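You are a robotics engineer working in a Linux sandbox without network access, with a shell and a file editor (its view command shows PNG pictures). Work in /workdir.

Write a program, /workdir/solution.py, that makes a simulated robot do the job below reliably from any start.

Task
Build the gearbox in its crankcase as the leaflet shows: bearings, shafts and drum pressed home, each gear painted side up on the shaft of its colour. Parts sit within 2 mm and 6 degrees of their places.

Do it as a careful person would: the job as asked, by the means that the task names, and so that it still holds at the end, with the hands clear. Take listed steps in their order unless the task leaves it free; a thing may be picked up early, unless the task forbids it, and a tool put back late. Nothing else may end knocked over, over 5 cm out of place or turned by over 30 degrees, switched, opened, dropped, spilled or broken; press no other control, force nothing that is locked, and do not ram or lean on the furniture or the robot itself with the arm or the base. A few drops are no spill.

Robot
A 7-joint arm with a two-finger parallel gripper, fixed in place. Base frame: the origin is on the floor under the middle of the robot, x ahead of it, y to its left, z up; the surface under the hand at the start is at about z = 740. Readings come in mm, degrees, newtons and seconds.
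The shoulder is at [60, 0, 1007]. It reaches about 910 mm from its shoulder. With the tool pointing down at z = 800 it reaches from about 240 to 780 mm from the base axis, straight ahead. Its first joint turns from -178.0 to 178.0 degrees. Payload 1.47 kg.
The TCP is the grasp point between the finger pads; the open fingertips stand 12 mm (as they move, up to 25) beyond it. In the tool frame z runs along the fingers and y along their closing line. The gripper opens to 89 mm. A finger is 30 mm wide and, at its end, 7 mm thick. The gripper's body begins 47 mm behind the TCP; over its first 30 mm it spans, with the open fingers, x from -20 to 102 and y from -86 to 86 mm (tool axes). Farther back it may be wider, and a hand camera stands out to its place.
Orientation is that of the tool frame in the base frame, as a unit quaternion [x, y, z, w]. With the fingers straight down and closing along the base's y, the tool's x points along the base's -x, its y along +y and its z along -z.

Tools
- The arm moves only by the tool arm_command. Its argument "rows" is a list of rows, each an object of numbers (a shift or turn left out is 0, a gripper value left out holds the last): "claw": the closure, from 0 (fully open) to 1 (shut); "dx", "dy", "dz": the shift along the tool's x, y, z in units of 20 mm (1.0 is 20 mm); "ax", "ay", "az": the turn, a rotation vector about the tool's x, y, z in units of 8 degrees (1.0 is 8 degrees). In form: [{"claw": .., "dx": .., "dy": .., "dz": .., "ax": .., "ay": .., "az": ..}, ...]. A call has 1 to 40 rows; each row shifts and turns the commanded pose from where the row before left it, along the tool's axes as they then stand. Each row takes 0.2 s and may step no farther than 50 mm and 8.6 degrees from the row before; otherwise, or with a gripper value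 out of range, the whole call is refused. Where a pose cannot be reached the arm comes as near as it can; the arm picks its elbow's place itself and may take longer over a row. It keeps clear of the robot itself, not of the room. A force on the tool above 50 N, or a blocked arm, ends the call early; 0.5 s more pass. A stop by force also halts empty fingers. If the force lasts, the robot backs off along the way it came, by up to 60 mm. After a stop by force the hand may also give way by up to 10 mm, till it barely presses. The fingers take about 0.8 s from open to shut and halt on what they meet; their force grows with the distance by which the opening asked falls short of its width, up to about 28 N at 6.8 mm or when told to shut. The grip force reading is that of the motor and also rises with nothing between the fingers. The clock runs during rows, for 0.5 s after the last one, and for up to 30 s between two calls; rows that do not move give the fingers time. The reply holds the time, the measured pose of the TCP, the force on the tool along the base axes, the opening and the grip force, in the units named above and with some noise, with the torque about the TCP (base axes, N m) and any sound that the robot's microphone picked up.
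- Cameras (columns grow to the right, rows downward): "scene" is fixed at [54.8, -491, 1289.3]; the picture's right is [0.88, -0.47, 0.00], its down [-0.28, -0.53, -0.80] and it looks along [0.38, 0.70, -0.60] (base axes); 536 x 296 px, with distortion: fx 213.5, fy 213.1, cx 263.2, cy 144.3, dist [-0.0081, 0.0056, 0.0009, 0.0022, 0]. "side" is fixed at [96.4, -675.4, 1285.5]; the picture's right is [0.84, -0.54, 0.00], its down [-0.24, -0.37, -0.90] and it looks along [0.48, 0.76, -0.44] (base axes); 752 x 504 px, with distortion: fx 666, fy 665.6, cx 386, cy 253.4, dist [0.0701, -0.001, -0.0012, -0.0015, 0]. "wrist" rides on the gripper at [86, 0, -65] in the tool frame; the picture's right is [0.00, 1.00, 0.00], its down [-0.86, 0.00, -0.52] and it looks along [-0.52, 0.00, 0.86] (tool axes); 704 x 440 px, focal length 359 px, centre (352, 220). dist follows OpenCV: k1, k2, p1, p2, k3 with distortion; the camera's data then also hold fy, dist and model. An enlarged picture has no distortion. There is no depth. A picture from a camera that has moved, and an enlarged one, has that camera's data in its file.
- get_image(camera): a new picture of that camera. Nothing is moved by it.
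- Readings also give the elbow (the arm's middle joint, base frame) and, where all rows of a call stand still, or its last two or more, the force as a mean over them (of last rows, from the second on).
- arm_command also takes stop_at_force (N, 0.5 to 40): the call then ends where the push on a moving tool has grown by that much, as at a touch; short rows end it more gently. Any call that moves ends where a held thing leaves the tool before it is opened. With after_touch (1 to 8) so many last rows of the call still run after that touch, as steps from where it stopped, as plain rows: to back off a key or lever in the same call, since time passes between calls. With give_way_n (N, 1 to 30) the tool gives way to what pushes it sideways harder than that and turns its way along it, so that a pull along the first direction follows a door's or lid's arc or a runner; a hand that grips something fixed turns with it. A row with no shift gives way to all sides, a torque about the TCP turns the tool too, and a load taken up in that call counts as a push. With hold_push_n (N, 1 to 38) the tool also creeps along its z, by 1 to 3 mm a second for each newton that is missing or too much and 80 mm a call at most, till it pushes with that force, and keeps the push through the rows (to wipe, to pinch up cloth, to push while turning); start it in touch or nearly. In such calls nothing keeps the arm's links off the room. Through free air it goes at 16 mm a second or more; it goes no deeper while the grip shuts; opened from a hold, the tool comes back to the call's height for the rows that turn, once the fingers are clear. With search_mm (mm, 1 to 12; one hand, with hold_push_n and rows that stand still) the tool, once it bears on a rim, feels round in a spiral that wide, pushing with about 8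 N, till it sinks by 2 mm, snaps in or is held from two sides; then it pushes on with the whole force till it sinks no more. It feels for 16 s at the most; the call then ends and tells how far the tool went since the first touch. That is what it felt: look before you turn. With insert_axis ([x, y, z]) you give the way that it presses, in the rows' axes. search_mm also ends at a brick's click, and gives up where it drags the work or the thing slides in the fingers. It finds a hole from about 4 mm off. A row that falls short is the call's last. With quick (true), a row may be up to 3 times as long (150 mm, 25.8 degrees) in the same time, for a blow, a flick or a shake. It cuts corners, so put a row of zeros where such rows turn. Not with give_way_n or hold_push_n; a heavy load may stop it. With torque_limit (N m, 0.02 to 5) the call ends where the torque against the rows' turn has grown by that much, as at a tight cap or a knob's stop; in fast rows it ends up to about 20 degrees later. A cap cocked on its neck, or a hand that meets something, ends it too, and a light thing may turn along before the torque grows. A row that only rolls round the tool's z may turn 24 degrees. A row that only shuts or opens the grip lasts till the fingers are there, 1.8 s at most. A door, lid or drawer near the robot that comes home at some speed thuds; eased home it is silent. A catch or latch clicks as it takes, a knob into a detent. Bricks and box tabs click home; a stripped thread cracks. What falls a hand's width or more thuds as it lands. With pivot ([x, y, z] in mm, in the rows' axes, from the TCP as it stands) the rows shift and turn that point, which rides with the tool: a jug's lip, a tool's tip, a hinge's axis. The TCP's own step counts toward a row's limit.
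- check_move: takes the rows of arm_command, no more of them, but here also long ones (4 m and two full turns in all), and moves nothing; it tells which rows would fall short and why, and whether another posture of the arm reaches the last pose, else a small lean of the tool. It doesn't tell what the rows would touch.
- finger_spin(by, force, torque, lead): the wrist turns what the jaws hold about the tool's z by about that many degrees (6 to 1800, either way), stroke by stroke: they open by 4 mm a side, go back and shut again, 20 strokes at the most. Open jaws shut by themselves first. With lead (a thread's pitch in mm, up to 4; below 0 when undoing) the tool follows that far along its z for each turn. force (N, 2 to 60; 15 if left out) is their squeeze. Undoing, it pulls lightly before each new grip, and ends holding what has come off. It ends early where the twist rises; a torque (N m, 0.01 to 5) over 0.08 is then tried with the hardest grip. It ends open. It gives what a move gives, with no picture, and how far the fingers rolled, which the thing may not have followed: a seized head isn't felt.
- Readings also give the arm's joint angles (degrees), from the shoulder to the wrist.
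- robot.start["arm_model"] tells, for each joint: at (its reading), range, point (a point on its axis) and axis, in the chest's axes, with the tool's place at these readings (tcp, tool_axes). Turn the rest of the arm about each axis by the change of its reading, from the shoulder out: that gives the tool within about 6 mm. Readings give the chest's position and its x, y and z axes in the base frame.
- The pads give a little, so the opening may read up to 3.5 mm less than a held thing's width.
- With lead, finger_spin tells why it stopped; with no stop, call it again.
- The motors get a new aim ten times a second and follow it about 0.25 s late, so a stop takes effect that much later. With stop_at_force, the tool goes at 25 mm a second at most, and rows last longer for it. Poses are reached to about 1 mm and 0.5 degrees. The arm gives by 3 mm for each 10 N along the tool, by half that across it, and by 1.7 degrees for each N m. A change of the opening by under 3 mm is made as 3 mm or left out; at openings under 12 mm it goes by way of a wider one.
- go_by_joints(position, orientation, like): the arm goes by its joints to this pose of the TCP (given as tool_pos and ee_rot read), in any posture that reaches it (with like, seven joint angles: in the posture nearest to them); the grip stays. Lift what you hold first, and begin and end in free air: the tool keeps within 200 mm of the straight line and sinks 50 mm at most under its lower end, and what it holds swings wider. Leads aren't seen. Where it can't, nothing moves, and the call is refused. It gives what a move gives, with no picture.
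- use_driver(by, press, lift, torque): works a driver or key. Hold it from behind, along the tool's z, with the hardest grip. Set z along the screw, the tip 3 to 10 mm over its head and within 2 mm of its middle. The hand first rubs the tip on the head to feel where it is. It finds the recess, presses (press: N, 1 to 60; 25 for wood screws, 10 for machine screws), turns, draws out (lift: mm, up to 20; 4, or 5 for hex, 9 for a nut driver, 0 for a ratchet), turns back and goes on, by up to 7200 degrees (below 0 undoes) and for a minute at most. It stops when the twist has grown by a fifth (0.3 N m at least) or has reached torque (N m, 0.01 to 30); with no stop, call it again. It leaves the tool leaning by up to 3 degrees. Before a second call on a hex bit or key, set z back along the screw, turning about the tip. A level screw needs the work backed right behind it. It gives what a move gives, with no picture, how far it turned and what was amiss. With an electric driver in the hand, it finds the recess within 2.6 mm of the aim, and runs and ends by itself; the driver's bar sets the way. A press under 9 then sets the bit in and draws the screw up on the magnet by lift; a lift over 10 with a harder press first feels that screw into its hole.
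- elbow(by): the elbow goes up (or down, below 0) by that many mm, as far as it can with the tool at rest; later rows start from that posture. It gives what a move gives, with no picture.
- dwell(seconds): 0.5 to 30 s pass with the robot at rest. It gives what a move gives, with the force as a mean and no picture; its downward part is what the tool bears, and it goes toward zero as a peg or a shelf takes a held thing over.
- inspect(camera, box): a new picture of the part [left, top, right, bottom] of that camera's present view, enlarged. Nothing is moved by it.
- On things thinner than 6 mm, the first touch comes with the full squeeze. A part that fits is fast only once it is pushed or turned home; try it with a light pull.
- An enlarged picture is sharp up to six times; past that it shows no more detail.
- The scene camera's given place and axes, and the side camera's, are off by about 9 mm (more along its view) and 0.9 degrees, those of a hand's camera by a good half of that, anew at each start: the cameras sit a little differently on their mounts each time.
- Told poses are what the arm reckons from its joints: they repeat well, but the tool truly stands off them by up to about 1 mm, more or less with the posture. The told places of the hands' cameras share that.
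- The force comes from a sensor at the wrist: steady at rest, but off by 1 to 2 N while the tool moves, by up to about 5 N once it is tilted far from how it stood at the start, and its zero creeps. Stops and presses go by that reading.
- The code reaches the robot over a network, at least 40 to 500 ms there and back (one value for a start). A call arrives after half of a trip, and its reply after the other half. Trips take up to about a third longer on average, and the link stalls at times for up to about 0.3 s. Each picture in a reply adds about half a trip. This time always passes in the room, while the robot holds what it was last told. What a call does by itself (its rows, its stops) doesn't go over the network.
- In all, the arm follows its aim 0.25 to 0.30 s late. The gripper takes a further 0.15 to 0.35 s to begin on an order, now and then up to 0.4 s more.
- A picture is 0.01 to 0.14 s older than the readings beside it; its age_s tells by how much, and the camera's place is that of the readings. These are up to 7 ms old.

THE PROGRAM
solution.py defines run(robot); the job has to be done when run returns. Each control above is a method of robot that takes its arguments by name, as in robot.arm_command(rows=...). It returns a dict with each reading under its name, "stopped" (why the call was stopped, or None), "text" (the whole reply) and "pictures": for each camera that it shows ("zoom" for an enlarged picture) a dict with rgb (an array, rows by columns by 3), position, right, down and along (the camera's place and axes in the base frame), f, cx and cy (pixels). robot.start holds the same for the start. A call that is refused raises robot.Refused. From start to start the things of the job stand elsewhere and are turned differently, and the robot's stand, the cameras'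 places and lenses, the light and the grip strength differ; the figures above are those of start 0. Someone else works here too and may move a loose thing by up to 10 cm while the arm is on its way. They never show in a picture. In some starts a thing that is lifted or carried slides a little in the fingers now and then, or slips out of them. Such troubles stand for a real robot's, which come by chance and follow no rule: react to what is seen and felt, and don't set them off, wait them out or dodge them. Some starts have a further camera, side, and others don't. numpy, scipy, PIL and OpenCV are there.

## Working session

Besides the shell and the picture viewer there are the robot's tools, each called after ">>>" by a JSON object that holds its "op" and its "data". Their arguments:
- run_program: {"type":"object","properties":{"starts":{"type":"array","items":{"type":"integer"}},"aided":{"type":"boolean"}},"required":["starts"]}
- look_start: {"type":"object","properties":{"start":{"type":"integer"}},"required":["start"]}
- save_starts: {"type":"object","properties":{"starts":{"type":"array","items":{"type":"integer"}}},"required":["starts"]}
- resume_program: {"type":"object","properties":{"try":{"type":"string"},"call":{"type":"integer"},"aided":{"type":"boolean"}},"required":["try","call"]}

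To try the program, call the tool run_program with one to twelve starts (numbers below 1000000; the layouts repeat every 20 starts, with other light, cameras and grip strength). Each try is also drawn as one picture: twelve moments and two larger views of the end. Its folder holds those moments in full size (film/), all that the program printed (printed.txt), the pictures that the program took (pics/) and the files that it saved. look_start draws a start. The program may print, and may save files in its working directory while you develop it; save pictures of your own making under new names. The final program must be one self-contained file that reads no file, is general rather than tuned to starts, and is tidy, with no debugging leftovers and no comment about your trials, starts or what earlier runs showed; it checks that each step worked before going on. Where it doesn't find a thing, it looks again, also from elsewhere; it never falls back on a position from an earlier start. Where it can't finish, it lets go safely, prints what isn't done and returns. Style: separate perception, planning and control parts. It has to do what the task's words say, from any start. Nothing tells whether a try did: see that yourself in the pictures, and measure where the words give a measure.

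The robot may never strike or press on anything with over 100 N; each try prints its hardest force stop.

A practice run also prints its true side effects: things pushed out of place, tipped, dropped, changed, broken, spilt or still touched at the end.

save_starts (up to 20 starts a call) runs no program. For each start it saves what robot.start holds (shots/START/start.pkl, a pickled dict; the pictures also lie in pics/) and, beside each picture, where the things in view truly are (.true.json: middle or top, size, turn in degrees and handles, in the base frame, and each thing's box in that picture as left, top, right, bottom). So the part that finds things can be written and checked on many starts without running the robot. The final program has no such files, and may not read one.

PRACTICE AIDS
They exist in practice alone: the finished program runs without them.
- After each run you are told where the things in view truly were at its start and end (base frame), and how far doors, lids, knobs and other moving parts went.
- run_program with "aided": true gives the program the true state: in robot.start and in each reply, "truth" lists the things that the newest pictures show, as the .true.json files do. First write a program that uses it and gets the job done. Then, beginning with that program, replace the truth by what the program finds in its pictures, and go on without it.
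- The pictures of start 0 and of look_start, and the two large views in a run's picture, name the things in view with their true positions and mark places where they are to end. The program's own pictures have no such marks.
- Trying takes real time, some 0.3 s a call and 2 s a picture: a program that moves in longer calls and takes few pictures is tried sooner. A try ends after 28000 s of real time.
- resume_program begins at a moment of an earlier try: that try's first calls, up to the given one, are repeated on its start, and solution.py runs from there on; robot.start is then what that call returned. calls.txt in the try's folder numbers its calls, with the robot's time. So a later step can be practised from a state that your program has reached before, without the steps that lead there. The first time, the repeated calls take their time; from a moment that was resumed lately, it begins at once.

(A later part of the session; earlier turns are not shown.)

```bash
cd /workdir && cat src/a_model.py src/b_geom.py
```

```text
"""Builds the gearbox in its crankcase, in the order of the leaflet.

The file has five parts: the model of the gearbox, geometry, perception (what the
wrist camera shows), planning (grasps and paths that stay clear) and control.
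Lengths are in mm, angles in degrees and forces in newtons, in the base frame
unless said otherwise.
"""
import itertools
import math
from dataclasses import dataclass, field, replace

import cv2
import numpy as np
from scipy.optimize import least_squares
from scipy.spatial.transform import Rotation


# ======================================================================================
# Model: the parts, the crankcase and the leaflet's steps
# ======================================================================================

@dataclass(frozen=True)
class Mark:
    """A painted ring, or a disc where inner is 0."""
    colour: str
    inner: float
    outer: float


@dataclass(frozen=True)
class Part:
    """A round part that has its mark on top."""
    name: str
    shape: str          # "bearing", "gear" or "shaft"
    mark: Mark
    sections: tuple     # (length, diameter) of each, from the top down
    neck: float         # how far below its top the fingertips go
    teeth: int = 0

    @property
    def height(self):
        return sum(length for length, _ in self.sections)

    @property
    def girth(self):
        return max(diameter for _, diameter in self.sections)

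    @property
    def width(self):
        """Where the fingers take it while it stands upright."""
        return self.sections[0][1] if self.shape == "shaft" else self.girth

    @property
    def spans(self):
        """Each section's upper and lower end, as depths below the top, and its radius."""
        ends = np.cumsum([length for length, _ in self.sections])
        return [(end - length, end, diameter / 2) for end, (length, diameter) in zip(ends, self.sections)]


@dataclass(frozen=True)
class Step:
    """A part, its seat, and the height of its underside over the case's floor."""
    part: Part
    seat: str
    rise: float


GEAR_MODULE = 1.5
GEAR_HUB = 3.0
GEAR_FACE = 9.0
RINGS = {"yellow": Mark("yellow", 9.22, 11.65), "blue": Mark("blue", 7.7, 10.22), "red": Mark("red", 6.72, 9.22)}


def gear(colour, teeth):
    sections = (GEAR_HUB, 2 * RINGS[colour].outer), (GEAR_FACE, GEAR_MODULE * teeth)
    return Part(f"{colour} gear with {teeth} teeth", "gear", RINGS[colour], sections, 10.0, teeth)


BEARING = Part("bearing", "bearing", Mark("red", 9.01, 12.87), ((10, 32),), 6.0)
MAINSHAFT = Part("mainshaft", "shaft", Mark("blue", 0, 4.68), ((34, 12), (44.3, 14), (9, 19), (10, 12)), 28.0)
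COUNTERSHAFT = Part("countershaft", "shaft", Mark("yellow", 0, 5.35), ((22, 13), (51.5, 17), (2, 20), (10, 12)), 20.0)
SPINDLE = Part("kick-start spindle", "shaft", Mark("red", 0, 4.8), ((55.7, 12), (2, 20), (10, 12)), 25.0)
DRUM = Part("shift drum", "shaft", Mark("grey", 0, 6.0), ((15, 14), (50.5, 34), (10, 12)), 13.0)

STEPS = [
    Step(BEARING, "blue", 0.0), Step(BEARING, "yellow", 0.0),
    Step(MAINSHAFT, "blue", 0.3), Step(COUNTERSHAFT, "yellow", 0.3),
    Step(gear("yellow", 37), "yellow", 12.0), Step(gear("yellow", 32), "yellow", 24.0),
    Step(gear("yellow", 28), "yellow", 36.0), Step(gear("yellow", 24), "yellow", 48.0),
    Step(gear("blue", 18), "blue", 24.0), Step(gear("blue", 22), "blue", 36.0), Step(gear("blue", 26), "blue", 48.0),
    Step(SPINDLE, "red", 0.3), Step(gear("red", 20), "red", 12.0),
    Step(DRUM, "drum", 0.3),
]
FLAT_PARTS = list(dict.fromkeys(step.part for step in STEPS if step.part.shape != "shaft"))

TABLE_HEIGHT = 740.0

# The case, in a frame on its floor at the yellow dot, with y along the row of dots.
CASE_FLOOR = 45.0
CASE_WALL = 12.0
CASE_OUTLINE = [(-31, -46), (-31, 86), (1, 123), (74, 123), (99, 95), (99, -38), (70, -88), (-3, -86)]
CASE_INSIDE = [(-24, -42), (-24, 82), (5, 116), (70, 116), (92, 91), (92, -33), (65, -81), (1, -79)]
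CASE_DOTS = {"red": -42.7, "yellow": 0.0, "blue": 37.4}
DOT_RADIUS = 4.85
SEATS = {"red": (32.7, -42.5), "yellow": (32.7, 0.2), "blue": (32.7, 37.6), "drum": (40.7, 84.0)}
SEAT_RIM = 6.5
BOSSES = {"red": (22, 9.5), "yellow": (37, SEAT_RIM), "blue": (37, SEAT_RIM), "drum": (22, 9.5)}    # diameter, height

# The rack, in a frame on the table under the countershaft, with y along the row of shafts.
RACK_FOOT = 4.5
RACK_HEIGHT = 14.5
RACK_OUTLINE = [(-24, -132), (-24, 78), (24, 78), (24, -132)]
RACK_SLOTS = {MAINSHAFT: 50.0, COUNTERSHAFT: 0.0, SPINDLE: -50.0, DRUM: -105.0}

LEAFLET_WIDTH = 420.0
LEAFLET_HEIGHT = 265.0
LEAFLET_LEAN = 0.5


# ======================================================================================
# Geometry
# ======================================================================================

UP = np.array([0.0, 0.0, 1.0])
SHOULDER = np.array([60.0, 0.0, 1007.0])
FINGERS_DOWN = np.diag([-1.0, 1.0, -1.0])
FULL_OPENING = 89.0


def tip_reach(opening):
    """How far the fingertips stand beyond the TCP."""
    return float(np.interp(opening, [18, 27, 36, 44, 53, 71, 89], [25.3, 25.1, 24.6, 23.7, 22.6, 18.5, 12.3]))


def turn(rotation_vector):
    return Rotation.from_rotvec(rotation_vector, degrees=True).as_matrix()


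def at_height(point, z):
    return np.array([point[0], point[1], z], float)


def apart(first, second):
    """The level distance between two points."""
    return math.hypot(first[0] - second[0], first[1] - second[1])


def azimuth(point):
    return math.degrees(math.atan2(point[1] - SHOULDER[1], point[0] - SHOULDER[0]))


def heading(degrees):
    return np.array([math.cos(math.radians(degrees)), math.sin(math.radians(degrees)), 0.0])


def unit(vectors):
    return vectors / np.maximum(np.linalg.norm(vectors, axis=-1, keepdims=True), 1e-9)


def plane_axes(normal):
    first = unit(np.cross([0.0, 1.0, 0.0] if abs(normal[1]) < 0.9 else [1.0, 0.0, 0.0], normal))
    return first, np.cross(normal, first)


def spokes(count, normal=UP):
    """Unit vectors all round a normal."""
    angles = np.linspace(0, 2 * np.pi, count, endpoint=False)[:, None]
    first, second = plane_axes(normal)
    return np.cos(angles) * first + np.sin(angles) * second


@dataclass
class Frame:
    """Where a thing stands on the table, and how it is turned."""
    origin: np.ndarray
    yaw: float

    def point(self, x, y, z=0.0):
        return self.origin + x * heading(self.yaw) + y * heading(self.yaw + 90) + z * UP

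    def local(self, points):
        return (points - self.origin) @ np.array([heading(self.yaw), heading(self.yaw + 90), UP]).T

    def covers(self, corners, points):
        """Whether points lie within a convex outline, given by its corners in clockwise order."""
        corners, local = np.array(corners, float), self.local(points)[..., None, :2]
        sides, offsets = np.roll(corners, -1, 0) - corners, local - corners
        return np.all(sides[:, 0] * offsets[..., 1] <= sides[:, 1] * offsets[..., 0], -1)


class Pose:
    """A pose of the TCP. The yaw counts whole turns; a pitch leans the fingertips away from the camera."""

    def __init__(self, pos, yaw, pitch=0.0, roll=0.0):
        self.pos = np.array(pos, float)
        self.angles = np.array([yaw, pitch, roll], float)
        self.yaw, self.pitch, self.roll = self.angles
        self.axes = Rotation.from_euler("ZYX", [yaw, -pitch, roll], degrees=True).as_matrix() @ FINGERS_DOWN

    @classmethod
    def from_axes(cls, pos, axes, near_yaw):
        yaw, pitch, roll = Rotation.from_matrix(axes @ FINGERS_DOWN).as_euler("ZYX", degrees=True)
        return cls(pos, near_yaw + (yaw - near_yaw + 180) % 360 - 180, -pitch, roll)

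    @classmethod
    def putting(cls, tool_point, base_point, yaw, pitch=0.0, roll=0.0):
        """The pose that puts a point of the tool frame on a point of the base frame."""
        pose = cls(np.zeros(3), yaw, pitch, roll)
        return pose.at(base_point - pose.to_base(tool_point))

    def at(self, pos):
        return Pose(pos, *self.angles)

    def shifted(self, shift):
        return self.at(self.pos + shift)

    def raised(self, height):
        return self.shifted(height * UP)

    def towards(self, other, share):
        return Pose(self.pos + share * (other.pos - self.pos), *(self.angles + share * (other.angles - self.angles)))

    def is_like(self, other):
        """Whether the fingers stand much as they do in the other pose, either way round."""
        return np.linalg.norm(self.pos - other.pos) < 10 and abs(self.axes[:, 1] @ other.axes[:, 1]) > 0.95

    def steps_to(self, other, length, angle):
        """Evenly spaced poses up to the other one, at most so far and so many degrees apart."""
        count = math.ceil(max(np.linalg.norm(other.pos - self.pos) / length,
                              np.abs(other.angles - self.angles).sum() / angle, 1e-6))
        return [self.towards(other, (k + 1) / count) for k in range(count)]

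    def to_base(self, point):
        return self.pos + np.asarray(point) @ self.axes.T

    def to_tool(self, point):
        return (np.asarray(point) - self.pos) @ self.axes
```

```bash
cd /workdir && cat src/d_plan.py
```

```text
# ======================================================================================
# Planning
# ======================================================================================

HOVER = 45.0            # over a grasp, to look before going down
LIFT = 27.0             # of a part that has been taken: enough to pass over a gear
SPARE_OPENING = 10.0    # the open fingers, beyond a part's width
LEAST_PITCH = -63.0     # of the hand, with its fingertips on the table
MOST_PITCH = 35.0
CAMERA_SLANT = 31.0     # of the wrist camera's view against the fingers
ARM_LENGTH = 637.0      # from the shoulder to the wrist's last bend, with a margin


@dataclass
class Hold:
    """How a part sits in the fingers: its top in the tool frame, and the hand's pitch at which it is upright."""
    part: Part
    top: np.ndarray
    pitch: float
    width: float
    mark: Mark

    @classmethod
    def planned(cls, part, pitch):
        """The fingertips' lower corner goes down to the part's neck; a flat part is taken near that corner."""
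        aside = 0.0 if part.shape == "shaft" else float(np.clip(0.5 * pitch, -8, 8))
        depth = part.neck - (15 - abs(aside)) * abs(math.sin(math.radians(pitch)))
        top = np.array([aside, 0, tip_reach(part.width)]) + depth * Pose(np.zeros(3), 0, pitch).to_tool(UP)
        return cls(part, top, pitch, part.width, part.mark)

    @classmethod
    def taking(cls, seen, pose, width):
        """The hold that comes of shutting the fingers on a part at that pose."""
        axis = seen.axis @ pose.axes
        pitch = (math.degrees(math.atan2(-axis[0], -axis[2])) - LEAST_PITCH + 180) % 360 + LEAST_PITCH - 180
        return cls(seen.part, pose.to_tool(seen.top) * [1, 0, 1], pitch, width, seen.part.mark)

    @property
    def axis(self):
        return Pose(np.zeros(3), 0, self.pitch).to_tool(UP)

    @property
    def quarters(self):
        """By how many quarter turns from upright the hand has to lay the part on the table."""
        return 0 if LEAST_PITCH <= self.pitch <= MOST_PITCH else math.ceil((LEAST_PITCH - self.pitch) / 90)

    def pose(self, top, yaw):
        """The hand's pose that stands the part upright with its top there."""
        return Pose.putting(self.top, top, yaw, self.pitch)

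    def sighting(self, pose):
        return Sighting(self.part, pose.to_base(self.top), 1.0, pose.axes @ self.axis)

    def box(self):
        ends = np.array([self.top, self.top - self.part.height * self.axis])
        reach = self.part.girth / 2 * np.abs([self.axis[2], 1, self.axis[0]])
        return ends.min(0) - reach, ends.max(0) + reach


def hand_boxes(opening, hold=None):
    """The hand as boxes in the tool frame, by their low and high corners; only the half with y above 0."""
    half, tip = opening / 2, tip_reach(opening)
    boxes = [((-15, half, tip - 38), (15, half + 7, tip)),
             ((-13, half, tip - 42), (13, half + 14, tip - 9)),
             ((-17, half, -47), (17, half + 22, tip - 36)),
             ((-20, 14, -77), (20, 56 + 0.34 * opening, tip - 55)),
             ((-20, 0, -77), (20, 53, -47)),
             ((20, 0, -110), (105, 48, -47)),
             ((-46, 0, -170), (50, 55, -77)),
             ((-60, 0, -260), (60, 60, -170))]
    return np.array(boxes + ([hold.box()] if hold else []), float)


def clearance(pose, boxes, points):
    """The least distance from the hand's boxes to any of the points."""
    local = pose.to_tool(points)
    local[:, 1] = np.abs(local[:, 1])
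    local = local[(np.abs(local[:, 0]) < 130) & (local[:, 1] < 110) & (local[:, 2] < boxes[:, 1, 2].max() + 25)]
    outside = np.maximum(np.maximum(boxes[:, None, 0] - local, local - boxes[:, None, 1]), 0)
    return float(np.sqrt(np.min(np.sum(outside ** 2, -1), initial=25.0 ** 2)))


def hides(points, eye, target, radius=11.0):
    """Whether any of the points stands in the line of sight."""
    line = eye - target
    shares = np.clip((points - target) @ line / (line @ line), 0.05, 1)
    return bool(np.any(np.linalg.norm(points - target - shares[:, None] * line, axis=1) < radius))


def reachable(pose):
    """Whether the arm is long enough and its last joint stays within its range."""
    wrist = pose.to_base([0, 0, -247.0]) - SHOULDER
    along = wrist @ pose.axes[:, 2]
    stretch = math.hypot(along, math.sqrt(wrist @ wrist - along ** 2) - 76.0)
    return stretch < ARM_LENGTH and apart(pose.pos, SHOULDER) > 250 and 15 < pose.yaw - azimuth(pose.pos) < 345


def walls(corners, top):
    """Points on the upright walls that stand on an outline."""
    rim = np.concatenate([np.linspace(a, b, math.ceil(apart(a, b) / 4), endpoint=False)
                          for a, b in zip(corners, np.roll(corners, -1, 0))])
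    foot = corners[0][2]
    return np.concatenate([rim + (z - foot) * UP for z in np.linspace(foot, top, math.ceil((top - foot) / 7) + 1)])


def cylinder(top, axis, length, diameter):
    """Points on a cylinder's side and on its ends."""
    def circle(depth, radius):
        return top - depth * axis + radius * spokes(int(1.6 * radius) + 1, axis)

    side = [circle(depth, diameter / 2) for depth in np.linspace(0, length, math.ceil(length / 5) + 1)]
    return np.concatenate(side + [circle(depth, radius) for depth in (0, length) for radius in np.arange(0, diameter / 2 - 3, 6)])


def outline(seen):
    return np.concatenate([cylinder(seen.top - upper * seen.axis, seen.axis, lower - upper, 2 * radius)
                           for upper, lower, radius in seen.part.spans])


class Bench:
    """What stands where."""

    def __init__(self, case):
        self.case, self.rack, self.leaflet = case, None, None
        self.loose, self.fitted, self.last_seen = [], {}, {}

    @property
    def table(self):
        return self.case.origin[2] - CASE_FLOOR

    def ground(self, points):
        """The height of the table, or of the case's floor, under points."""
        return self.table + CASE_FLOOR * self.case.covers(CASE_OUTLINE, points)

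    def slot(self, part):
        """Where a shaft's top is while it stands in the rack."""
        return self.rack.point(0, RACK_SLOTS[part], RACK_FOOT + part.height)

    def home(self, step):
        """Where a part's top is to end; a gear follows its shaft as that was seen to stand."""
        top = self.case.point(*SEATS[step.seat], step.rise + step.part.height)
        return at_height(self.shaft_top(step.seat), top[2]) if step.part.shape == "gear" else top

    def shaft_top(self, seat):
        return next(seen.top for step, seen in self.fitted.items() if step.seat == seat and step.part.shape == "shaft")

    def in_seat(self, step, seen):
        """Whether a part has dropped into its own seat, so that at most a press is wanting."""
        home = self.home(step)
        return seen.upright and apart(seen.top, home) < 2.0 and seen.top[2] < home[2] + (2.0 if step.part.shape == "gear" else 3.5)

    def misses(self, part):
        known = self.loose + list(self.fitted.values())
        return sum(seen.part == part for seen in known) < sum(step.part == part for step in STEPS)

    def on_table(self, seen):
        """Whether a gear or a bearing lies flat on the open table, painted side up."""
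        return (seen.part.shape != "shaft" and seen.upright and abs(seen.top[2] - seen.part.height - self.table) < 1.0
                and not self.case.covers(CASE_OUTLINE, seen.top) and self.before_leaflet(seen.top))

    def before_leaflet(self, points):
        if self.leaflet is None:
            return True
        behind, aside, _ = self.leaflet.local(points).T
        return (behind < 0) | (np.abs(aside) > LEAFLET_WIDTH / 2 + 0.5 * behind)

    def note(self, sightings):
        """Takes in new sightings of flat parts on the table; a gear that is clearly seen elsewhere has been moved."""
        for seen in filter(self.on_table, sightings):
            self.loose = [old for old in self.loose if not (self.on_table(old) and self._outdates(seen, old))]
            if all(apart(old.top, seen.top) > 15 for old in self.loose):
                self.loose.append(seen)

    @staticmethod
    def _outdates(seen, old):
        if apart(seen.top, old.top) <= 15:
            return seen.score > min(old.score, 0.8)
        return seen.part == old.part and seen.part.shape == "gear" and seen.score > 0.8

    def note_stray(self, seen):
        """Takes in a part found anywhere; one that is all but level is taken to be so, and to rest on the ground close by."""
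        if abs(seen.axis[2]) > 0.99:
            axis, gap = np.sign(seen.axis[2]) * UP, seen.centre[2] - seen.part.height / 2 - self.ground(seen.centre)
            seen = replace(seen, top=seen.top - (gap if abs(gap) < 2.5 else 0) * UP, axis=axis)
        self.loose.append(seen)

    def forget(self, seen):
        self.loose = [old for old in self.loose if old is not seen]
        self.last_seen[seen.part] = seen.centre

    def places(self, centre, reach):
        """A fine grid of points on the ground round a centre."""
        span = np.arange(-reach, reach, max(0.55, reach / 380))
        points = centre + np.stack(np.meshgrid(span, span, [0.0]), -1).reshape(-1, 3)
        points[:, 2] = self.ground(points)
        return points

    def has_room(self, part, centres):
        """Whether a stray part can have its centre at these points, with the known things where they are."""
        free = (centres[:, 2] > self.ground(centres) + 2) & self.before_leaflet(centres - 8 * heading(0))
        for seen in self.loose + list(self.fitted.values()):
            if part.shape == "shaft" or seen.part.shape != "shaft":
                gap = seen.part.girth / 2 + (0 if part.shape == "shaft" else 0.3 * part.girth)
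                free &= (np.hypot(*(centres - seen.centre)[:, :2].T) > gap) | (centres[:, 2] > seen.top[2] + 1)
        return free

    def obstacles(self, without=None, case=True):
        """Points on everything but the ground that the hand has to keep off."""
        clouds = [outline(seen) for seen in self.loose + list(self.fitted.values()) if seen is not without]
        if case:
            for corners, foot in ((CASE_OUTLINE, -CASE_FLOOR), (CASE_INSIDE, 0)):
                clouds.append(walls([self.case.point(x, y, foot) for x, y in corners], self.case.origin[2] + CASE_WALL))
            clouds += [cylinder(self.case.point(*SEATS[seat], height), UP, height, width) for seat, (width, height) in BOSSES.items()]
        if self.rack:
            clouds += [walls([self.rack.point(share * x, y) for x, y in RACK_OUTLINE], self.table + RACK_HEIGHT) for share in (1, 0.6, 0.2)]
        if self.leaflet:
            side, up = np.mgrid[-LEAFLET_WIDTH / 2 - 15:LEAFLET_WIDTH / 2 + 16:9, 0:LEAFLET_HEIGHT + 1:9].reshape(2, -1, 1)
            clouds.append(self.leaflet.point(LEAFLET_LEAN * up - 5, side, up))
        return np.concatenate(clouds + [np.zeros((1, 3))])


def nearby(points, centre, reach=220.0):
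    return points[np.hypot(*(points[:, :2] - centre[:2]).T) < reach]


def plan_release(bench, step, hold, yaw):
    """The lowest pose at which the hand can open with the part over its home, and how far short of home that is."""
    home = hold.pose(bench.home(step), yaw)
    points = nearby(bench.obstacles(case=False), home.pos)
    if step.part.shape == "bearing":
        return home, 0.0
    boxes = hand_boxes(step.part.width + 7), hand_boxes(step.part.width)
    for short in np.arange(0, 60, 1.0):
        if all(clearance(home.raised(short), shape, points) > 0.9 for shape in boxes):
            return home.raised(short), short
    return home.raised(60), 60.0


def plan_placing(bench, step, hold):
    """The yaw at which to fit a part that is held like this, or None if the hand has no room."""
    allowed = {"bearing": 0, "gear": 6, "shaft": 0}[step.part.shape]
    if step.part.shape == "bearing" and abs(hold.pitch) > 12:
        return None
    for yaw in bench.case.yaw + np.array([90, 270]):
        pose, short = plan_release(bench, step, hold, yaw)
        if short <= allowed and reachable(pose):
            return float(yaw)
    return None


@dataclass
class Grasp:
    hold: Hold
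    pose: Pose
    opening: float
    room: float


def plan_grasp(bench, seen, eye, usable=lambda hold: True):
    """The most upright grasp with room round it that leaves the part in sight of the camera at eye, or None."""
    part, points = seen.part, nearby(bench.obstacles(without=seen), seen.top)
    best, best_worth = None, -math.inf
    for pitch in sorted(range(-32, 33, 2), key=abs):
        if 14 - 0.35 * abs(pitch) < best_worth:
            break
        hold = Hold.planned(part, pitch)
        poses = [hold.pose(seen.top, yaw) for yaw in range(-60, 420, 6)]
        poses = [pose for pose in poses if reachable(pose) and reachable(pose.raised(HOVER + 15))]
        if not poses or not usable(hold):
            continue
        for pose, spare in itertools.product(poses, (SPARE_OPENING, 6.0)):
            room = clearance(pose, hand_boxes(part.width + spare), points)
            worth = min(room, 9.0) + 0.5 * spare - 0.35 * abs(pitch) - 0.012 * abs(pose.yaw - bench.case.yaw - 90)
            if room > 1.5 and worth > best_worth and not hides(points, pose.raised(HOVER).to_base(eye), seen.top):
                best, best_worth = Grasp(hold, pose, part.width + spare, room), worth
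    return best


def stations(part):
    """(depth below the top, width) at which the pads get nothing thicker between them; the best balanced first."""
    if part.shape != "shaft":
        return [(np.mean(part.spans[-1][:2]), part.girth)]
    found = [(depth, 2 * radius) for upper, lower, radius in part.spans for depth in np.arange(upper + 6, lower - 5, 7)
             if not any(other > radius and start - 16 < depth < end + 16 for start, end, other in part.spans)]
    return sorted(found, key=lambda station: abs(station[0] - 0.55 * part.height))


def pinch(bench, seen, station, angles, aside, bite):
    """The hand round a part at a station, with its axis so far from the pads' middle and, as far as the ground
    lets it, so far up from the fingertips. Gives the pose and that bite."""
    depth, width = station
    pose = Pose.putting([aside, 0, tip_reach(width) - bite], seen.top - depth * seen.axis, *angles)
    corners = pose.to_base([(x, y * (width / 2 + 11), tip_reach(width)) for x in (-15, 15) for y in (-1, 1)])
    back = max(np.max(bench.ground(corners) + 1.3 - corners[:, 2]), 0.0) / -pose.axes[2, 2]
    return pose.shifted(-back * pose.axes[:, 2]), bite - back


def plan_rescue(bench, seen, shunned=()):
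    """The best grasp of a part that lies anyhow, or None. Grasps like the shunned ones come last."""
    part, points = seen.part, nearby(bench.obstacles(without=seen), seen.centre)
    best, best_worth = None, -math.inf
    closings = sorted((way for way in spokes(72, seen.axis) if abs(way[2]) < 0.36), key=lambda way: abs(way[2]))
    for lean, closing in itertools.product(sorted(range(-32, 33, 8), key=abs), closings):
        along = turn(lean * closing) @ unit(closing[2] * closing - UP)
        axes = np.stack([np.cross(closing, along), closing, along], 1)
        angles = Pose.from_axes(seen.centre, axes, azimuth(seen.centre) + 180).angles
        for station, aside, bite in itertools.product(stations(part), (0, -9, 9), (9, 5, 2, -1.5)):
            pose, bite = pinch(bench, seen, station, angles, aside, bite)
            hold = Hold.taking(seen, pose, station[1])
            worth = (min(bite, 5) - 0.04 * abs(station[0] - 0.55 * part.height) - 0.06 * abs(lean) - 6 * abs(closing[2])
                     - 0.05 * abs(aside) - abs(hold.quarters) - 6 * any(pose.is_like(other) for other in shunned))
            if bite < (1.0 if part.shape == "shaft" else -2.0) or worth + 7 <= best_worth or hold.box()[0][2] < -42:
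                continue
            if not (reachable(pose) and reachable(pose.raised(LIFT))):
                continue
            for spare in (SPARE_OPENING, 5.0):
                room = clearance(pose, hand_boxes(hold.width + spare), points)
                if room > 0.6 and worth + min(room, 4.0) + 0.3 * spare > best_worth:
                    best, best_worth = Grasp(hold, pose, hold.width + spare, room), worth + min(room, 4.0) + 0.3 * spare
    return best


def plan_setting(bench, hold, spot, yaw):
    """The pose that sets the held part on a spot of the table, as nearly upright as the hand can, and the part there."""
    part, tilt = hold.part, 90.0 * hold.quarters
    if part.shape == "shaft" and part is not DRUM:
        tilt += hold.quarters * math.degrees((part.girth - part.width) / 2 / (part.height - 13))
    pose = Pose.putting(hold.top - part.height / 2 * hold.axis, spot, yaw, hold.pitch + tilt)
    pose = pose.raised(bench.table - outline(hold.sighting(pose))[:, 2].min())
    tips = pose.to_base([(x, 0, tip_reach(hold.width)) for x in (-15, 15)])
    return pose.raised(max(bench.table - tips[:, 2].min(), 0.0)), hold.sighting(pose)


def plan_regrasp(bench, seen, hold, start):
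    """Poses that swing the open fingers round a part on the table, to a grasp that stands it up by a quarter turn."""
    pitch = MOST_PITCH - 2 if hold.quarters > 0 else LEAST_PITCH + 4
    aside = math.copysign(9, pitch) if seen.part.shape == "shaft" else {2: 4, 1: -4, -1: -4}[hold.quarters]
    station = stations(seen.part)[0]
    poses = [pinch(bench, seen, station, (start.yaw, lean, 0), aside, 7)[0] for lean in np.linspace(start.pitch, pitch, 6)]
    return [pose.raised(4) for pose in poses], Grasp(Hold.taking(seen, poses[-1], station[1]), poses[-1], station[1] + 6, 0.0)


def look_poses(bench, target, eye, distance, pitch=0):
    """The free poses from which the camera at eye looks at a point from that far."""
    points, slant = nearby(bench.obstacles(), target, 300), math.radians(CAMERA_SLANT + pitch)
    poses = [Pose.putting(eye, target + distance * (math.cos(slant) * UP - math.sin(slant) * heading(yaw)), yaw, pitch)
             for yaw in range(-60, 420, 15)]
    return [pose for pose in poses if reachable(pose) and clearance(pose, hand_boxes(FULL_OPENING), points) > 12]


def plan_look(bench, target, eye, near_yaw):
    """A pose with a clear, slanting view of what is round a point; failing that, the nearest free one."""
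    points = nearby(bench.obstacles(), target, 300)
    screens = points[(np.hypot(*(points - target)[:, :2].T) > 13) & (points[:, 2] > target[2] + 4)]
    return min(((0.5 * distance + abs(pose.yaw - near_yaw) + 1000 * hides(screens, pose.to_base(eye), target, 14), pose)
                for distance in (150, 180, 210, 250) for pose in look_poses(bench, target, eye, distance)),
               key=lambda entry: entry[0], default=(0, None))[1]


def plan_views(bench, target, eye, distance):
    """Four poses that look at a point from sides as far apart as the arm allows."""
    poses = [pose for pitch in (-8, 8, 20) for more in (0, 40) for pose in look_poses(bench, target, eye, distance + more, pitch)]
    places = np.array([pose.to_base(eye) - target for pose in poses]).reshape(-1, 3)
    ranges = np.linalg.norm(places, axis=1)
    worth, gaps, chosen = -0.004 * ranges - 0.012 * np.array([pose.pitch for pose in poses]), np.ones(len(poses)), []
    for _ in range(min(4, len(poses))):
        best = np.argmax(gaps + worth)
        chosen.append(poses[best])
        gaps = np.minimum(gaps, 2 * np.linalg.norm(places / ranges[:, None] - places[best] / ranges[best], axis=1))
    return sorted(chosen, key=lambda pose: pose.yaw)


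def plan_parking(bench, hold, near):
    """A free spot of the table, not far from a pose, and a yaw at which the hand has room to turn the held part there."""
    points = bench.obstacles()
    pitches = (LEAST_PITCH, -30, 0, MOST_PITCH) if hold.quarters else (hold.pitch,)

    def worth(option):
        spot, yaw = option
        poses = [Pose.putting([0, 0, tip_reach(0) + 5], spot, yaw, pitch) for pitch in pitches]
        room = min(clearance(pose, hand_boxes(FULL_OPENING), points) * reachable(pose) for pose in poses)
        space = np.hypot(*(points - spot)[:, :2].T).min()
        return 3 * min(room, 20) + min(space, 80) - 0.06 * apart(spot, near.pos) - 0.04 * abs(yaw - near.yaw)

    return max(((at_height(SHOULDER + radius * heading(angle), bench.table), angle + turned) for radius in range(380, 621, 30)
                for angle in range(-36, 45, 4) for turned in (90, 270)), key=worth)


def drawn_in(pose, z, pull):
    """The pose lifted to z and drawn towards the shoulder by pull, or by as much more as the reach asks."""
    pose, inward = pose.at(at_height(pose.pos, max(z, pose.pos[2]))), -heading(azimuth(pose.pos))
    return next(filter(reachable, (pose.shifted(more * inward) for more in range(pull, pull + 150, 5))), pose)


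def plan_carry(bench, start, goal, boxes):
    """A path on which a held part is lifted no higher until something in its way asks for it."""
    points = bench.obstacles()
    way = start.steps_to(goal.at(at_height(goal.pos, start.pos[2])), 12, 8)
    low = list(itertools.takewhile(lambda pose: reachable(pose) and clearance(pose, boxes, points) > 12, way))[:-2]
    return low[-1:] + plan_path(bench, low[-1] if low else start, goal, boxes)


def plan_path(bench, start, goal, boxes):
    """Poses that lead up, across and down to the goal, no higher than the things on the way ask."""
    points = bench.obstacles()
    low = max(start.pos[2], goal.pos[2])
    for rise, pull in sorted(itertools.product(range(0, 200, 15), (0, 60, 120)), key=sum):
        across = [drawn_in(start, low + rise, 0), drawn_in(start, low + rise, pull),
                  drawn_in(goal, low + rise, pull), drawn_in(goal, low + rise, 0)]
        way = [pose for first, second in zip(across, across[1:]) for pose in first.steps_to(second, 15, 8)]
        if all(reachable(pose) and clearance(pose, boxes, points) > 12 for pose in way):
            return across + [goal]
    return [drawn_in(start, low + 120, 0), drawn_in(start, low + 180, 100), drawn_in(goal, low + 180, 100), drawn_in(goal, low + 120, 0), goal]
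```

```bash
cd /workdir && cat src/e_control.py
```

```text
# ======================================================================================
# Control
# ======================================================================================

PRESS_LIMIT = 46.0
STIFFNESS = 1.25    # of the arm pushing down at the case, in N for each mm


class Setback(Exception):
    """A try went wrong in a way that another try may mend."""


class Unfinished(Exception):
    """The job cannot go on."""


class Arm:
    """Moves the hand to poses of the base frame, and keeps the last readings."""

    def __init__(self, robot):
        self.robot, self.claw, self.snapped = robot, 0.0, False
        self._read(robot.start, 180.0)
        self.aim = self.pose

    def _read(self, reply, near_yaw):
        self.pose = Pose.from_axes(reply["tool_pos"], Rotation.from_quat(reply["ee_rot"]).as_matrix(), near_yaw)
        self.force, self.opening = np.array(reply["ft_force"], float), reply["grip_width"]
        self.stopped = reply.get("stopped")
        self.snapped |= "snap" in reply.get("text", "").partition("heard:")[2]

    def _send(self, path, **options):
        rows = []
        for start, end in zip([self.aim] + path, path):
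            shift = start.to_tool(end.pos) / 20.0
            spin = Rotation.from_matrix(start.axes.T @ end.axes).as_rotvec(degrees=True) / 8.0
            rows.append(dict(zip(("claw", "dx", "dy", "dz", "ax", "ay", "az"), map(float, (self.claw, *shift, *spin)))))
        self._read(self.robot.arm_command(rows=rows, **options), path[-1].yaw)
        self.aim = self.pose if self.stopped else path[-1]

    def jump(self, pose, like):
        quaternion = Rotation.from_matrix(pose.axes).as_quat()
        self._read(self.robot.go_by_joints(position=pose.pos.tolist(), orientation=quaternion.tolist(), like=like), pose.yaw)
        self.aim = pose

    def _follow(self, poses, step, rest):
        path = []
        for start, end in zip((self.aim,) + poses, poses):
            if np.linalg.norm(end.pos - start.pos) + np.abs(end.angles - start.angles).sum() > 0.01:
                path += start.steps_to(end, step, 8.0) + [end]
        path += [poses[-1]] * (rest if path else max(rest, 1))
        for first in range(0, len(path), 40):
            self._send(path[first:first + 40])
            if self.stopped:
                raise Setback(f"a move ended early: {self.stopped}")
            if np.linalg.norm(self.pose.pos - self.aim.pos) > 25:
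                self.aim = self.pose
                raise Setback("a move fell short")

    def move(self, *poses, step=30.0, rest=3):
        """Goes through free air, with a pause at each corner so that none is cut, and mends what it is off by."""
        self._follow(poses, step, rest)
        if np.linalg.norm(self.pose.pos - self.aim.pos) > 1.3 or np.abs(self.pose.angles - self.aim.angles).max() > 0.8:
            self.rest()
            self.aim = self.pose
            self._follow(poses[-1:], step, rest)
        self.aim = self.aim.towards(self.pose, 0.2)

    def feel(self, shift, force, step=1.5):
        """Creeps along a shift; tells whether it was stopped on the way."""
        start = self.aim
        path = start.steps_to(start.shifted(shift), max(step, np.linalg.norm(shift) / 39), 8.0)
        self._send(path, stop_at_force=force)
        if self.stopped:
            self.aim = start.shifted(shift * ((self.pose.pos - start.pos) @ shift) / (shift @ shift))
        return bool(self.stopped)

    def rest(self, rows=3):
        self._send([self.aim] * rows)

    def search(self, radius, force):
        """Feels round for a hole with what the hand holds."""
        start, zero = self.aim, self.force
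        self._send([start] * 3, hold_push_n=force, search_mm=radius, insert_axis=(start.axes.T @ -UP).tolist())
        self.aim = start.at(self.pose.pos + max(self.force[2] - zero[2], 0.0) / STIFFNESS * self._into_work())
        self._ease_off()

    def _into_work(self):
        """The arm yields outwards under an upward load, so a straight push also draws in."""
        return -UP - 0.43 * heading(azimuth(self.aim.pos))

    def _ease_off(self):
        self._send([self.aim.towards(self.aim.at(self.pose.pos), share) for share in (0.5, 1, 1, 1)])

    def set_opening(self, opening):
        """Sets the opening for the next move."""
        self.claw = float(np.clip(1 - opening / FULL_OPENING, 0, 1))

    def open_to(self, opening):
        self.set_opening(opening)
        self.rest(4)

    def press(self):
        """Pushes down, following the side force, until a snap or the force limit."""
        zero = self.force
        for _ in range(16):
            push = self.force - zero
            if self.snapped or push[2] > PRESS_LIMIT - 1.5:
                break
            depth = float(np.clip((PRESS_LIMIT - push[2]) / 2.2, 1.0, 4.0))
            end = self.aim.shifted(depth * self._into_work() + 0.3 * at_height(push, 0))
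            self._send([self.aim.towards(end, share) for share in (1 / 3, 2 / 3, 1, 1)])
            if self.stopped:
                break
        self._ease_off()


class Builder:
    """Carries out the leaflet's steps, and checks each before the next."""
    SURVEY = (-2, -20, -38, 16, 34, 52)
    CALIBRATION = ((180, (-30, 0, 125)), (270, (50, 0, 115)), (270, (-70, -20, 190)),
                   (90, (-80, 10, 130)), (90, (60, 10, 200)), (90, (30, 10, 105)))

    def __init__(self, robot):
        self.arm = Arm(robot)
        self.camera = HandCamera(robot, self.arm)
        self.bench, self.hold = None, None

    # ---- getting about

    def go(self, goal, opening=None):
        """Goes to a pose clear of everything, setting the opening on the way."""
        boxes = hand_boxes(max(self.arm.opening, opening or 0), self.hold)
        path = (plan_carry if self.hold else plan_path)(self.bench, self.arm.aim, goal, boxes)
        if opening is not None:
            if path[0].pos[2] > self.arm.aim.pos[2] + 1:
                self.arm.move(path[0], rest=0)
            self.arm.set_opening(opening)
        self.arm.move(*path)

    @staticmethod
    def lookout(angle, radius=540.0):
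        return Pose(at_height(SHOULDER + radius * heading(angle), TABLE_HEIGHT + 280), angle + 90, -15)

    def look_round(self, radius=540.0):
        """Wide pictures of the whole table."""
        self.arm.set_opening(FULL_OPENING)
        views = []
        for angle in sorted(self.SURVEY, key=lambda angle: angle * (1 if azimuth(self.arm.pose.pos) < 7 else -1)):
            self.arm.move(self.lookout(angle, radius), step=40, rest=2)
            views.append(self.camera.wide())
        return views

    # ---- finding the case, the rack and the parts

    def survey(self):
        self.arm.jump(Pose([480, 0, TABLE_HEIGHT + 280], 90), like=[0, 0, 0, 110, 0, 70, 90])
        views = []
        for radius in (540, 470, 600):
            views += self.look_round(radius)
            case = find_case(views, TABLE_HEIGHT + CASE_FLOOR)
            if case:
                break
        else:
            raise Unfinished("the crankcase was not found")
        self.bench = bench = Bench(case)
        self.measure_case()
        views = [view.remounted(self.camera.mount) for view in views]
        for radius in (500, 580, None):
            bench.rack = find_rack(views, bench.table)
            if bench.rack or radius is None:
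                break
            self.go(self.lookout(0))
            views += self.look_round(radius)
        if bench.rack is None:
            raise Unfinished("the rack of shafts was not found")
        bench.loose = [Sighting(part, bench.slot(part)) for part in RACK_SLOTS]
        self.take_stock(views)

    def take_stock(self, views):
        bench = self.bench
        bench.leaflet = find_leaflet(views, bench.table)
        bench.loose = [seen for seen in bench.loose if seen.part.shape == "shaft"]
        found = distinct([seen for view in views for seen in find_flat_parts(view, view.middle(bench.table), 330)])
        bench.note(reversed(found))

    def see_dots(self, reach):
        case = self.bench.case
        view = self.camera.zoom(case.point(0, -2), 58 + reach)
        fits = {colour: measure_mark(view, Mark(colour, 0, DOT_RADIUS), case.point(0, y), reach) for colour, y in CASE_DOTS.items()}
        return view, {colour: fit.centre for colour, fit in fits.items() if fit}

    def place_case(self, dots):
        row = dots["blue"] - dots["red"]
        yaw = math.degrees(math.atan2(-row[0], row[1]))
        self.bench.case = Frame(np.mean([dots[colour] - y * heading(yaw + 90) for colour, y in CASE_DOTS.items()], 0), yaw)

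    def measure_case(self):
        """Calibrates the camera on the case's three dots, and finds the height of its floor by a light touch."""
        arm, bench, sightings = self.arm, self.bench, []
        guesses = {colour: bench.case.point(0, y) for colour, y in CASE_DOTS.items()}
        arm.move(self.lookout(azimuth(bench.case.origin)), step=40, rest=0)
        for yaw, offset in self.CALIBRATION:
            arm.move(Pose(bench.case.point(*offset), bench.case.yaw + yaw), rest=4)
            view, dots = self.see_dots(38)
            sightings += [(view, colour, view.project(dot)) for colour, dot in dots.items()]
        dots, misfit = self.camera.calibrate(sightings, guesses, bench.case.origin[2])
        if len(sightings) < 12 or misfit > 1.0:
            raise Unfinished("the camera could not be calibrated")
        self.place_case(dots)

        between_seats = bench.case.point(*np.mean([SEATS["yellow"], SEATS["blue"]], 0), SEAT_RIM)
        touch = Pose.putting([0, 0, tip_reach(9)], between_seats, bench.case.yaw + 90)
        arm.set_opening(9)
        arm.move(touch.raised(60), touch.raised(12))
        if not arm.feel(-22 * UP, 3, step=0.7):
            raise Unfinished("the crankcase is not at the height at which it was seen")
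        arm.rest()
        floor = arm.pose.pos[2] - tip_reach(9) - SEAT_RIM
        self.place_case(self.camera.calibrate(sightings, guesses, floor)[0])

        arm.move(touch.raised(30), rest=0)
        arm.set_opening(FULL_OPENING)
        arm.move(Pose(bench.case.point(33, 3, 95), bench.case.yaw + 90), rest=5)
        dots = self.see_dots(4)[1]
        if len(dots) == len(CASE_DOTS):
            self.place_case(dots)

    def locate(self, part):
        """The best sighting of a part; without one, the table is searched afresh."""
        for radius in (540, 470, 600, None):
            known = [seen for seen in self.bench.loose if seen.part == part]
            if known:
                return max(known, key=lambda seen: seen.score)
            if radius is None:
                raise Unfinished(f"the {part.name} was not found")
            self.go(self.lookout(azimuth(self.arm.pose.pos), radius))
            self.take_stock(self.look_round(radius))

    def look_closely(self, seen):
        """Measures a part from just above it, and notes what lies round it. Gives the fit of its mark, or None."""
        bench, part = self.bench, seen.part
        if part.shape == "shaft":
            return measure_shaft(self.camera.zoom(seen.top, part.girth / 2 + 8), part, seen.top, 6)
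        view = self.camera.wide()
        around = find_flat_parts(view, at_height(seen.top, bench.table), 150)
        bench.note([other for other in around if apart(other.top, seen.top) > 15])
        view = self.camera.zoom(seen.top, part.girth / 2 + 10)
        here = find_flat_parts(view, at_height(seen.top, bench.table), 10)
        if here and here[0].part == part:
            return measure_mark(view, part.mark, here[0].top, 3)
        bench.forget(seen)
        bench.note([other for other in around + here if apart(other.top, seen.top) <= 15 and other.score > 0.8][-1:])
        return None

    # ---- taking a part

    def fetch(self, step):
        """Picks up the part of a step in a way that lets the hand fit it."""
        def usable(hold):
            return plan_placing(self.bench, step, hold) is not None

        eye = self.camera.mount[0]
        for _ in range(8):
            seen = self.locate(step.part)
            grasp = plan_grasp(self.bench, seen, eye, usable) or plan_grasp(self.bench, seen, eye)
            if grasp is None:
                raise Unfinished(f"there is no room to take the {step.part.name}")
            if not self.take(seen, grasp):
                continue
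            if usable(self.hold):
                return
            self.park()
        raise Unfinished(f"the {step.part.name} could not be picked up")

    def take(self, seen, grasp):
        arm, bench, part = self.arm, self.bench, seen.part
        self.go(grasp.pose.raised(HOVER), max(grasp.opening, 45))
        fit = self.look_closely(seen)
        if fit is None:
            bench.forget(seen)
            return False
        pose, seen.top = grasp.pose.shifted(fit.centre - seen.top), fit.centre
        if clearance(pose, hand_boxes(grasp.opening), bench.obstacles(without=seen)) < min(grasp.room - 1.5, 3.0):
            return False
        arm.set_opening(grasp.opening)
        arm.move(pose.raised(part.neck + 8))
        if arm.feel(pose.pos - arm.aim.pos, 6, step=4) and arm.pose.pos[2] > pose.pos[2] + 2:
            arm.move(pose.raised(HOVER))
            return False
        arm.open_to(0)
        if abs(arm.opening - part.width + 0.7) > 2.2:
            arm.open_to(grasp.opening)
            arm.move(pose.raised(HOVER))
            bench.forget(seen)
            return False
        self.hold = replace(grasp.hold, top=arm.pose.to_tool(fit.centre) * [1, 0, 1], mark=fit.mark)
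        bench.forget(seen)
        arm.feel(LIFT * UP, 15, step=4)
        self.check_grip()
        return True

    def check_grip(self):
        if self.arm.opening < self.hold.part.width - 4:
            raise Setback(f"the {self.hold.part.name} left the fingers")

    def check_hold(self):
        """Looks at the part in the fingers, and takes any slide into account."""
        self.check_grip()
        hold = self.hold
        view = self.camera.zoom(self.arm.pose.to_base(hold.top), hold.mark.outer + 9)
        top, axis = view.hand.to_base(hold.top), view.hand.axes @ hold.axis
        fit = measure_mark(view, hold.mark, top, 9, axis, free="place")
        if fit is None:
            raise Setback(f"the {hold.part.name} cannot be made out in the fingers")
        centre = fit.centre
        if abs((centre - top) @ axis) < 1.0:
            centre = view.on_plane(view.project(centre), top, axis)
        self.hold = replace(hold, top=view.hand.to_tool(centre))

    def park(self):
        """Sets the held part down on a free spot of the table."""
        hold, spot = self.hold, plan_parking(self.bench, self.arm.pose.pos)
        pose = hold.pose(spot + hold.part.height * UP, azimuth(spot) + 90)
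        self.go(pose.raised(15))
        self.arm.feel(-22 * UP, 4)
        self.let_go()
        self.bench.loose.append(Sighting(hold.part, spot + hold.part.height * UP))

    def let_go(self, spare=SPARE_OPENING):
        part, self.hold = self.hold.part, None
        self.arm.open_to(part.width + spare)
        self.arm.move(self.arm.aim.raised(part.neck + 15))

    # ---- fitting a part

    def hover_over(self, step, yaw, height):
        """Brings the held part to that height over its home, lined up by a fresh look at it."""
        top = self.bench.home(step) + height * UP
        self.go(self.hold.pose(top, yaw).raised(4))
        self.check_hold()
        self.arm.move(self.hold.pose(top, yaw))

    def short_of_home(self, step):
        return self.arm.pose.to_base(self.hold.top)[2] - self.bench.home(step)[2]

    def press_on_top(self, step):
        """Presses a part that stands in its seat with the nearly shut fingertips."""
        opening = 8 if step.part.shape == "bearing" else 0
        touch = Pose.putting([0, 0, tip_reach(opening)], self.bench.home(step), self.bench.case.yaw + 90)
        self.go(touch.raised(14), opening)
        self.arm.feel(-16 * UP, 4, step=1.0)
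        self.arm.press()
        self.arm.move(touch.raised(25))
        return self.arm.snapped

    def fit_bearing(self, step, yaw):
        self.hover_over(step, yaw, SEAT_RIM + 5)
        self.arm.feel(-(SEAT_RIM + 5) * UP, 6, step=1.0)
        self.check_grip()
        if self.short_of_home(step) > SEAT_RIM - 1.5:
            self.arm.search(4, 10)
        self.let_go()
        return self.press_on_top(step)

    def fit_shaft(self, step, yaw):
        self.hover_over(step, yaw, BEARING.height + 6)
        self.arm.feel(-(BEARING.height + 8) * UP, 6, step=1.0)
        self.check_grip()
        if self.short_of_home(step) > 5:
            self.arm.search(6, 10)
        if self.short_of_home(step) > 5:
            raise Setback(f"the {step.part.name} did not go into its seat")
        self.arm.press()
        self.let_go()
        return self.arm.snapped or self.press_on_top(step)

    def fit_gear(self, step, yaw):
        arm = self.arm
        shaft = self.bench.shaft_top(step.seat)[2] - (self.bench.home(step)[2] - step.part.height)
        self.hover_over(step, yaw, shaft + 5)
        release = plan_release(self.bench, step, self.hold, yaw)[0]
        for _ in range(4):
            if not arm.feel((release.pos[2] - arm.aim.pos[2]) * UP, 8, step=3) or arm.pose.pos[2] < release.pos[2] + 2:
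                break
            self.check_grip()
            arm.search(3, 8)
        if self.short_of_home(step) > shaft - 6:
            raise Setback(f"the {step.part.name} did not go onto its shaft")
        self.let_go(7)
        return True

    def see_home(self, step):
        """Where a fitted part's top is seen, or None if it is not at its home."""
        home = self.bench.home(step)
        if step.part.shape == "gear":
            self.go(plan_look(self.bench, home, self.camera.mount[0], self.arm.aim.yaw))
        view = self.camera.zoom(home, step.part.girth / 2 + 8)
        fit = fit_mark(view, step.part.mark, home) if step.part.shape == "gear" else measure_shaft(view, step.part, home, 3)
        return fit.centre if fit and fit.share > 0.25 and apart(fit.centre, home) < 1.6 else None

    def carry_out(self, step):
        for _ in range(5):
            try:
                if self.hold is None:
                    self.fetch(step)
                yaw = plan_placing(self.bench, step, self.hold) or self.bench.case.yaw + 90
                self.arm.snapped = False
                done = {"bearing": self.fit_bearing, "shaft": self.fit_shaft, "gear": self.fit_gear}[step.part.shape](step, yaw)
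                self.bench.fitted[step] = seen = Sighting(step.part, self.bench.home(step))
                top = self.see_home(step)
                if top is None or not done:
                    raise Unfinished(f"the {step.part.name} is not seen to be home")
                seen.top = top
                return
            except Setback as setback:
                print(f"Trying again: {setback}.")
                if self.hold and self.arm.opening < self.hold.part.width - 4:
                    self.hold = None
                self.arm.move(self.arm.pose.raised(20))
        raise Unfinished(f"the {step.part.name} could not be fitted")

    def withdraw(self):
        if self.hold:
            self.park()
        if self.bench:
            self.go(self.lookout(0, 420), FULL_OPENING)

    def build(self):
        try:
            self.survey()
            for step in STEPS:
                self.carry_out(step)
            print("The gearbox is built.")
        except (Unfinished, Setback) as reason:
            left = [step.part.name for step in STEPS if not self.bench or step not in self.bench.fitted]
            print(f"Stopped: {reason}. Not fitted: {', '.join(left)}.")
        self.withdraw()


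def run(robot):
    Builder(robot).build()
```

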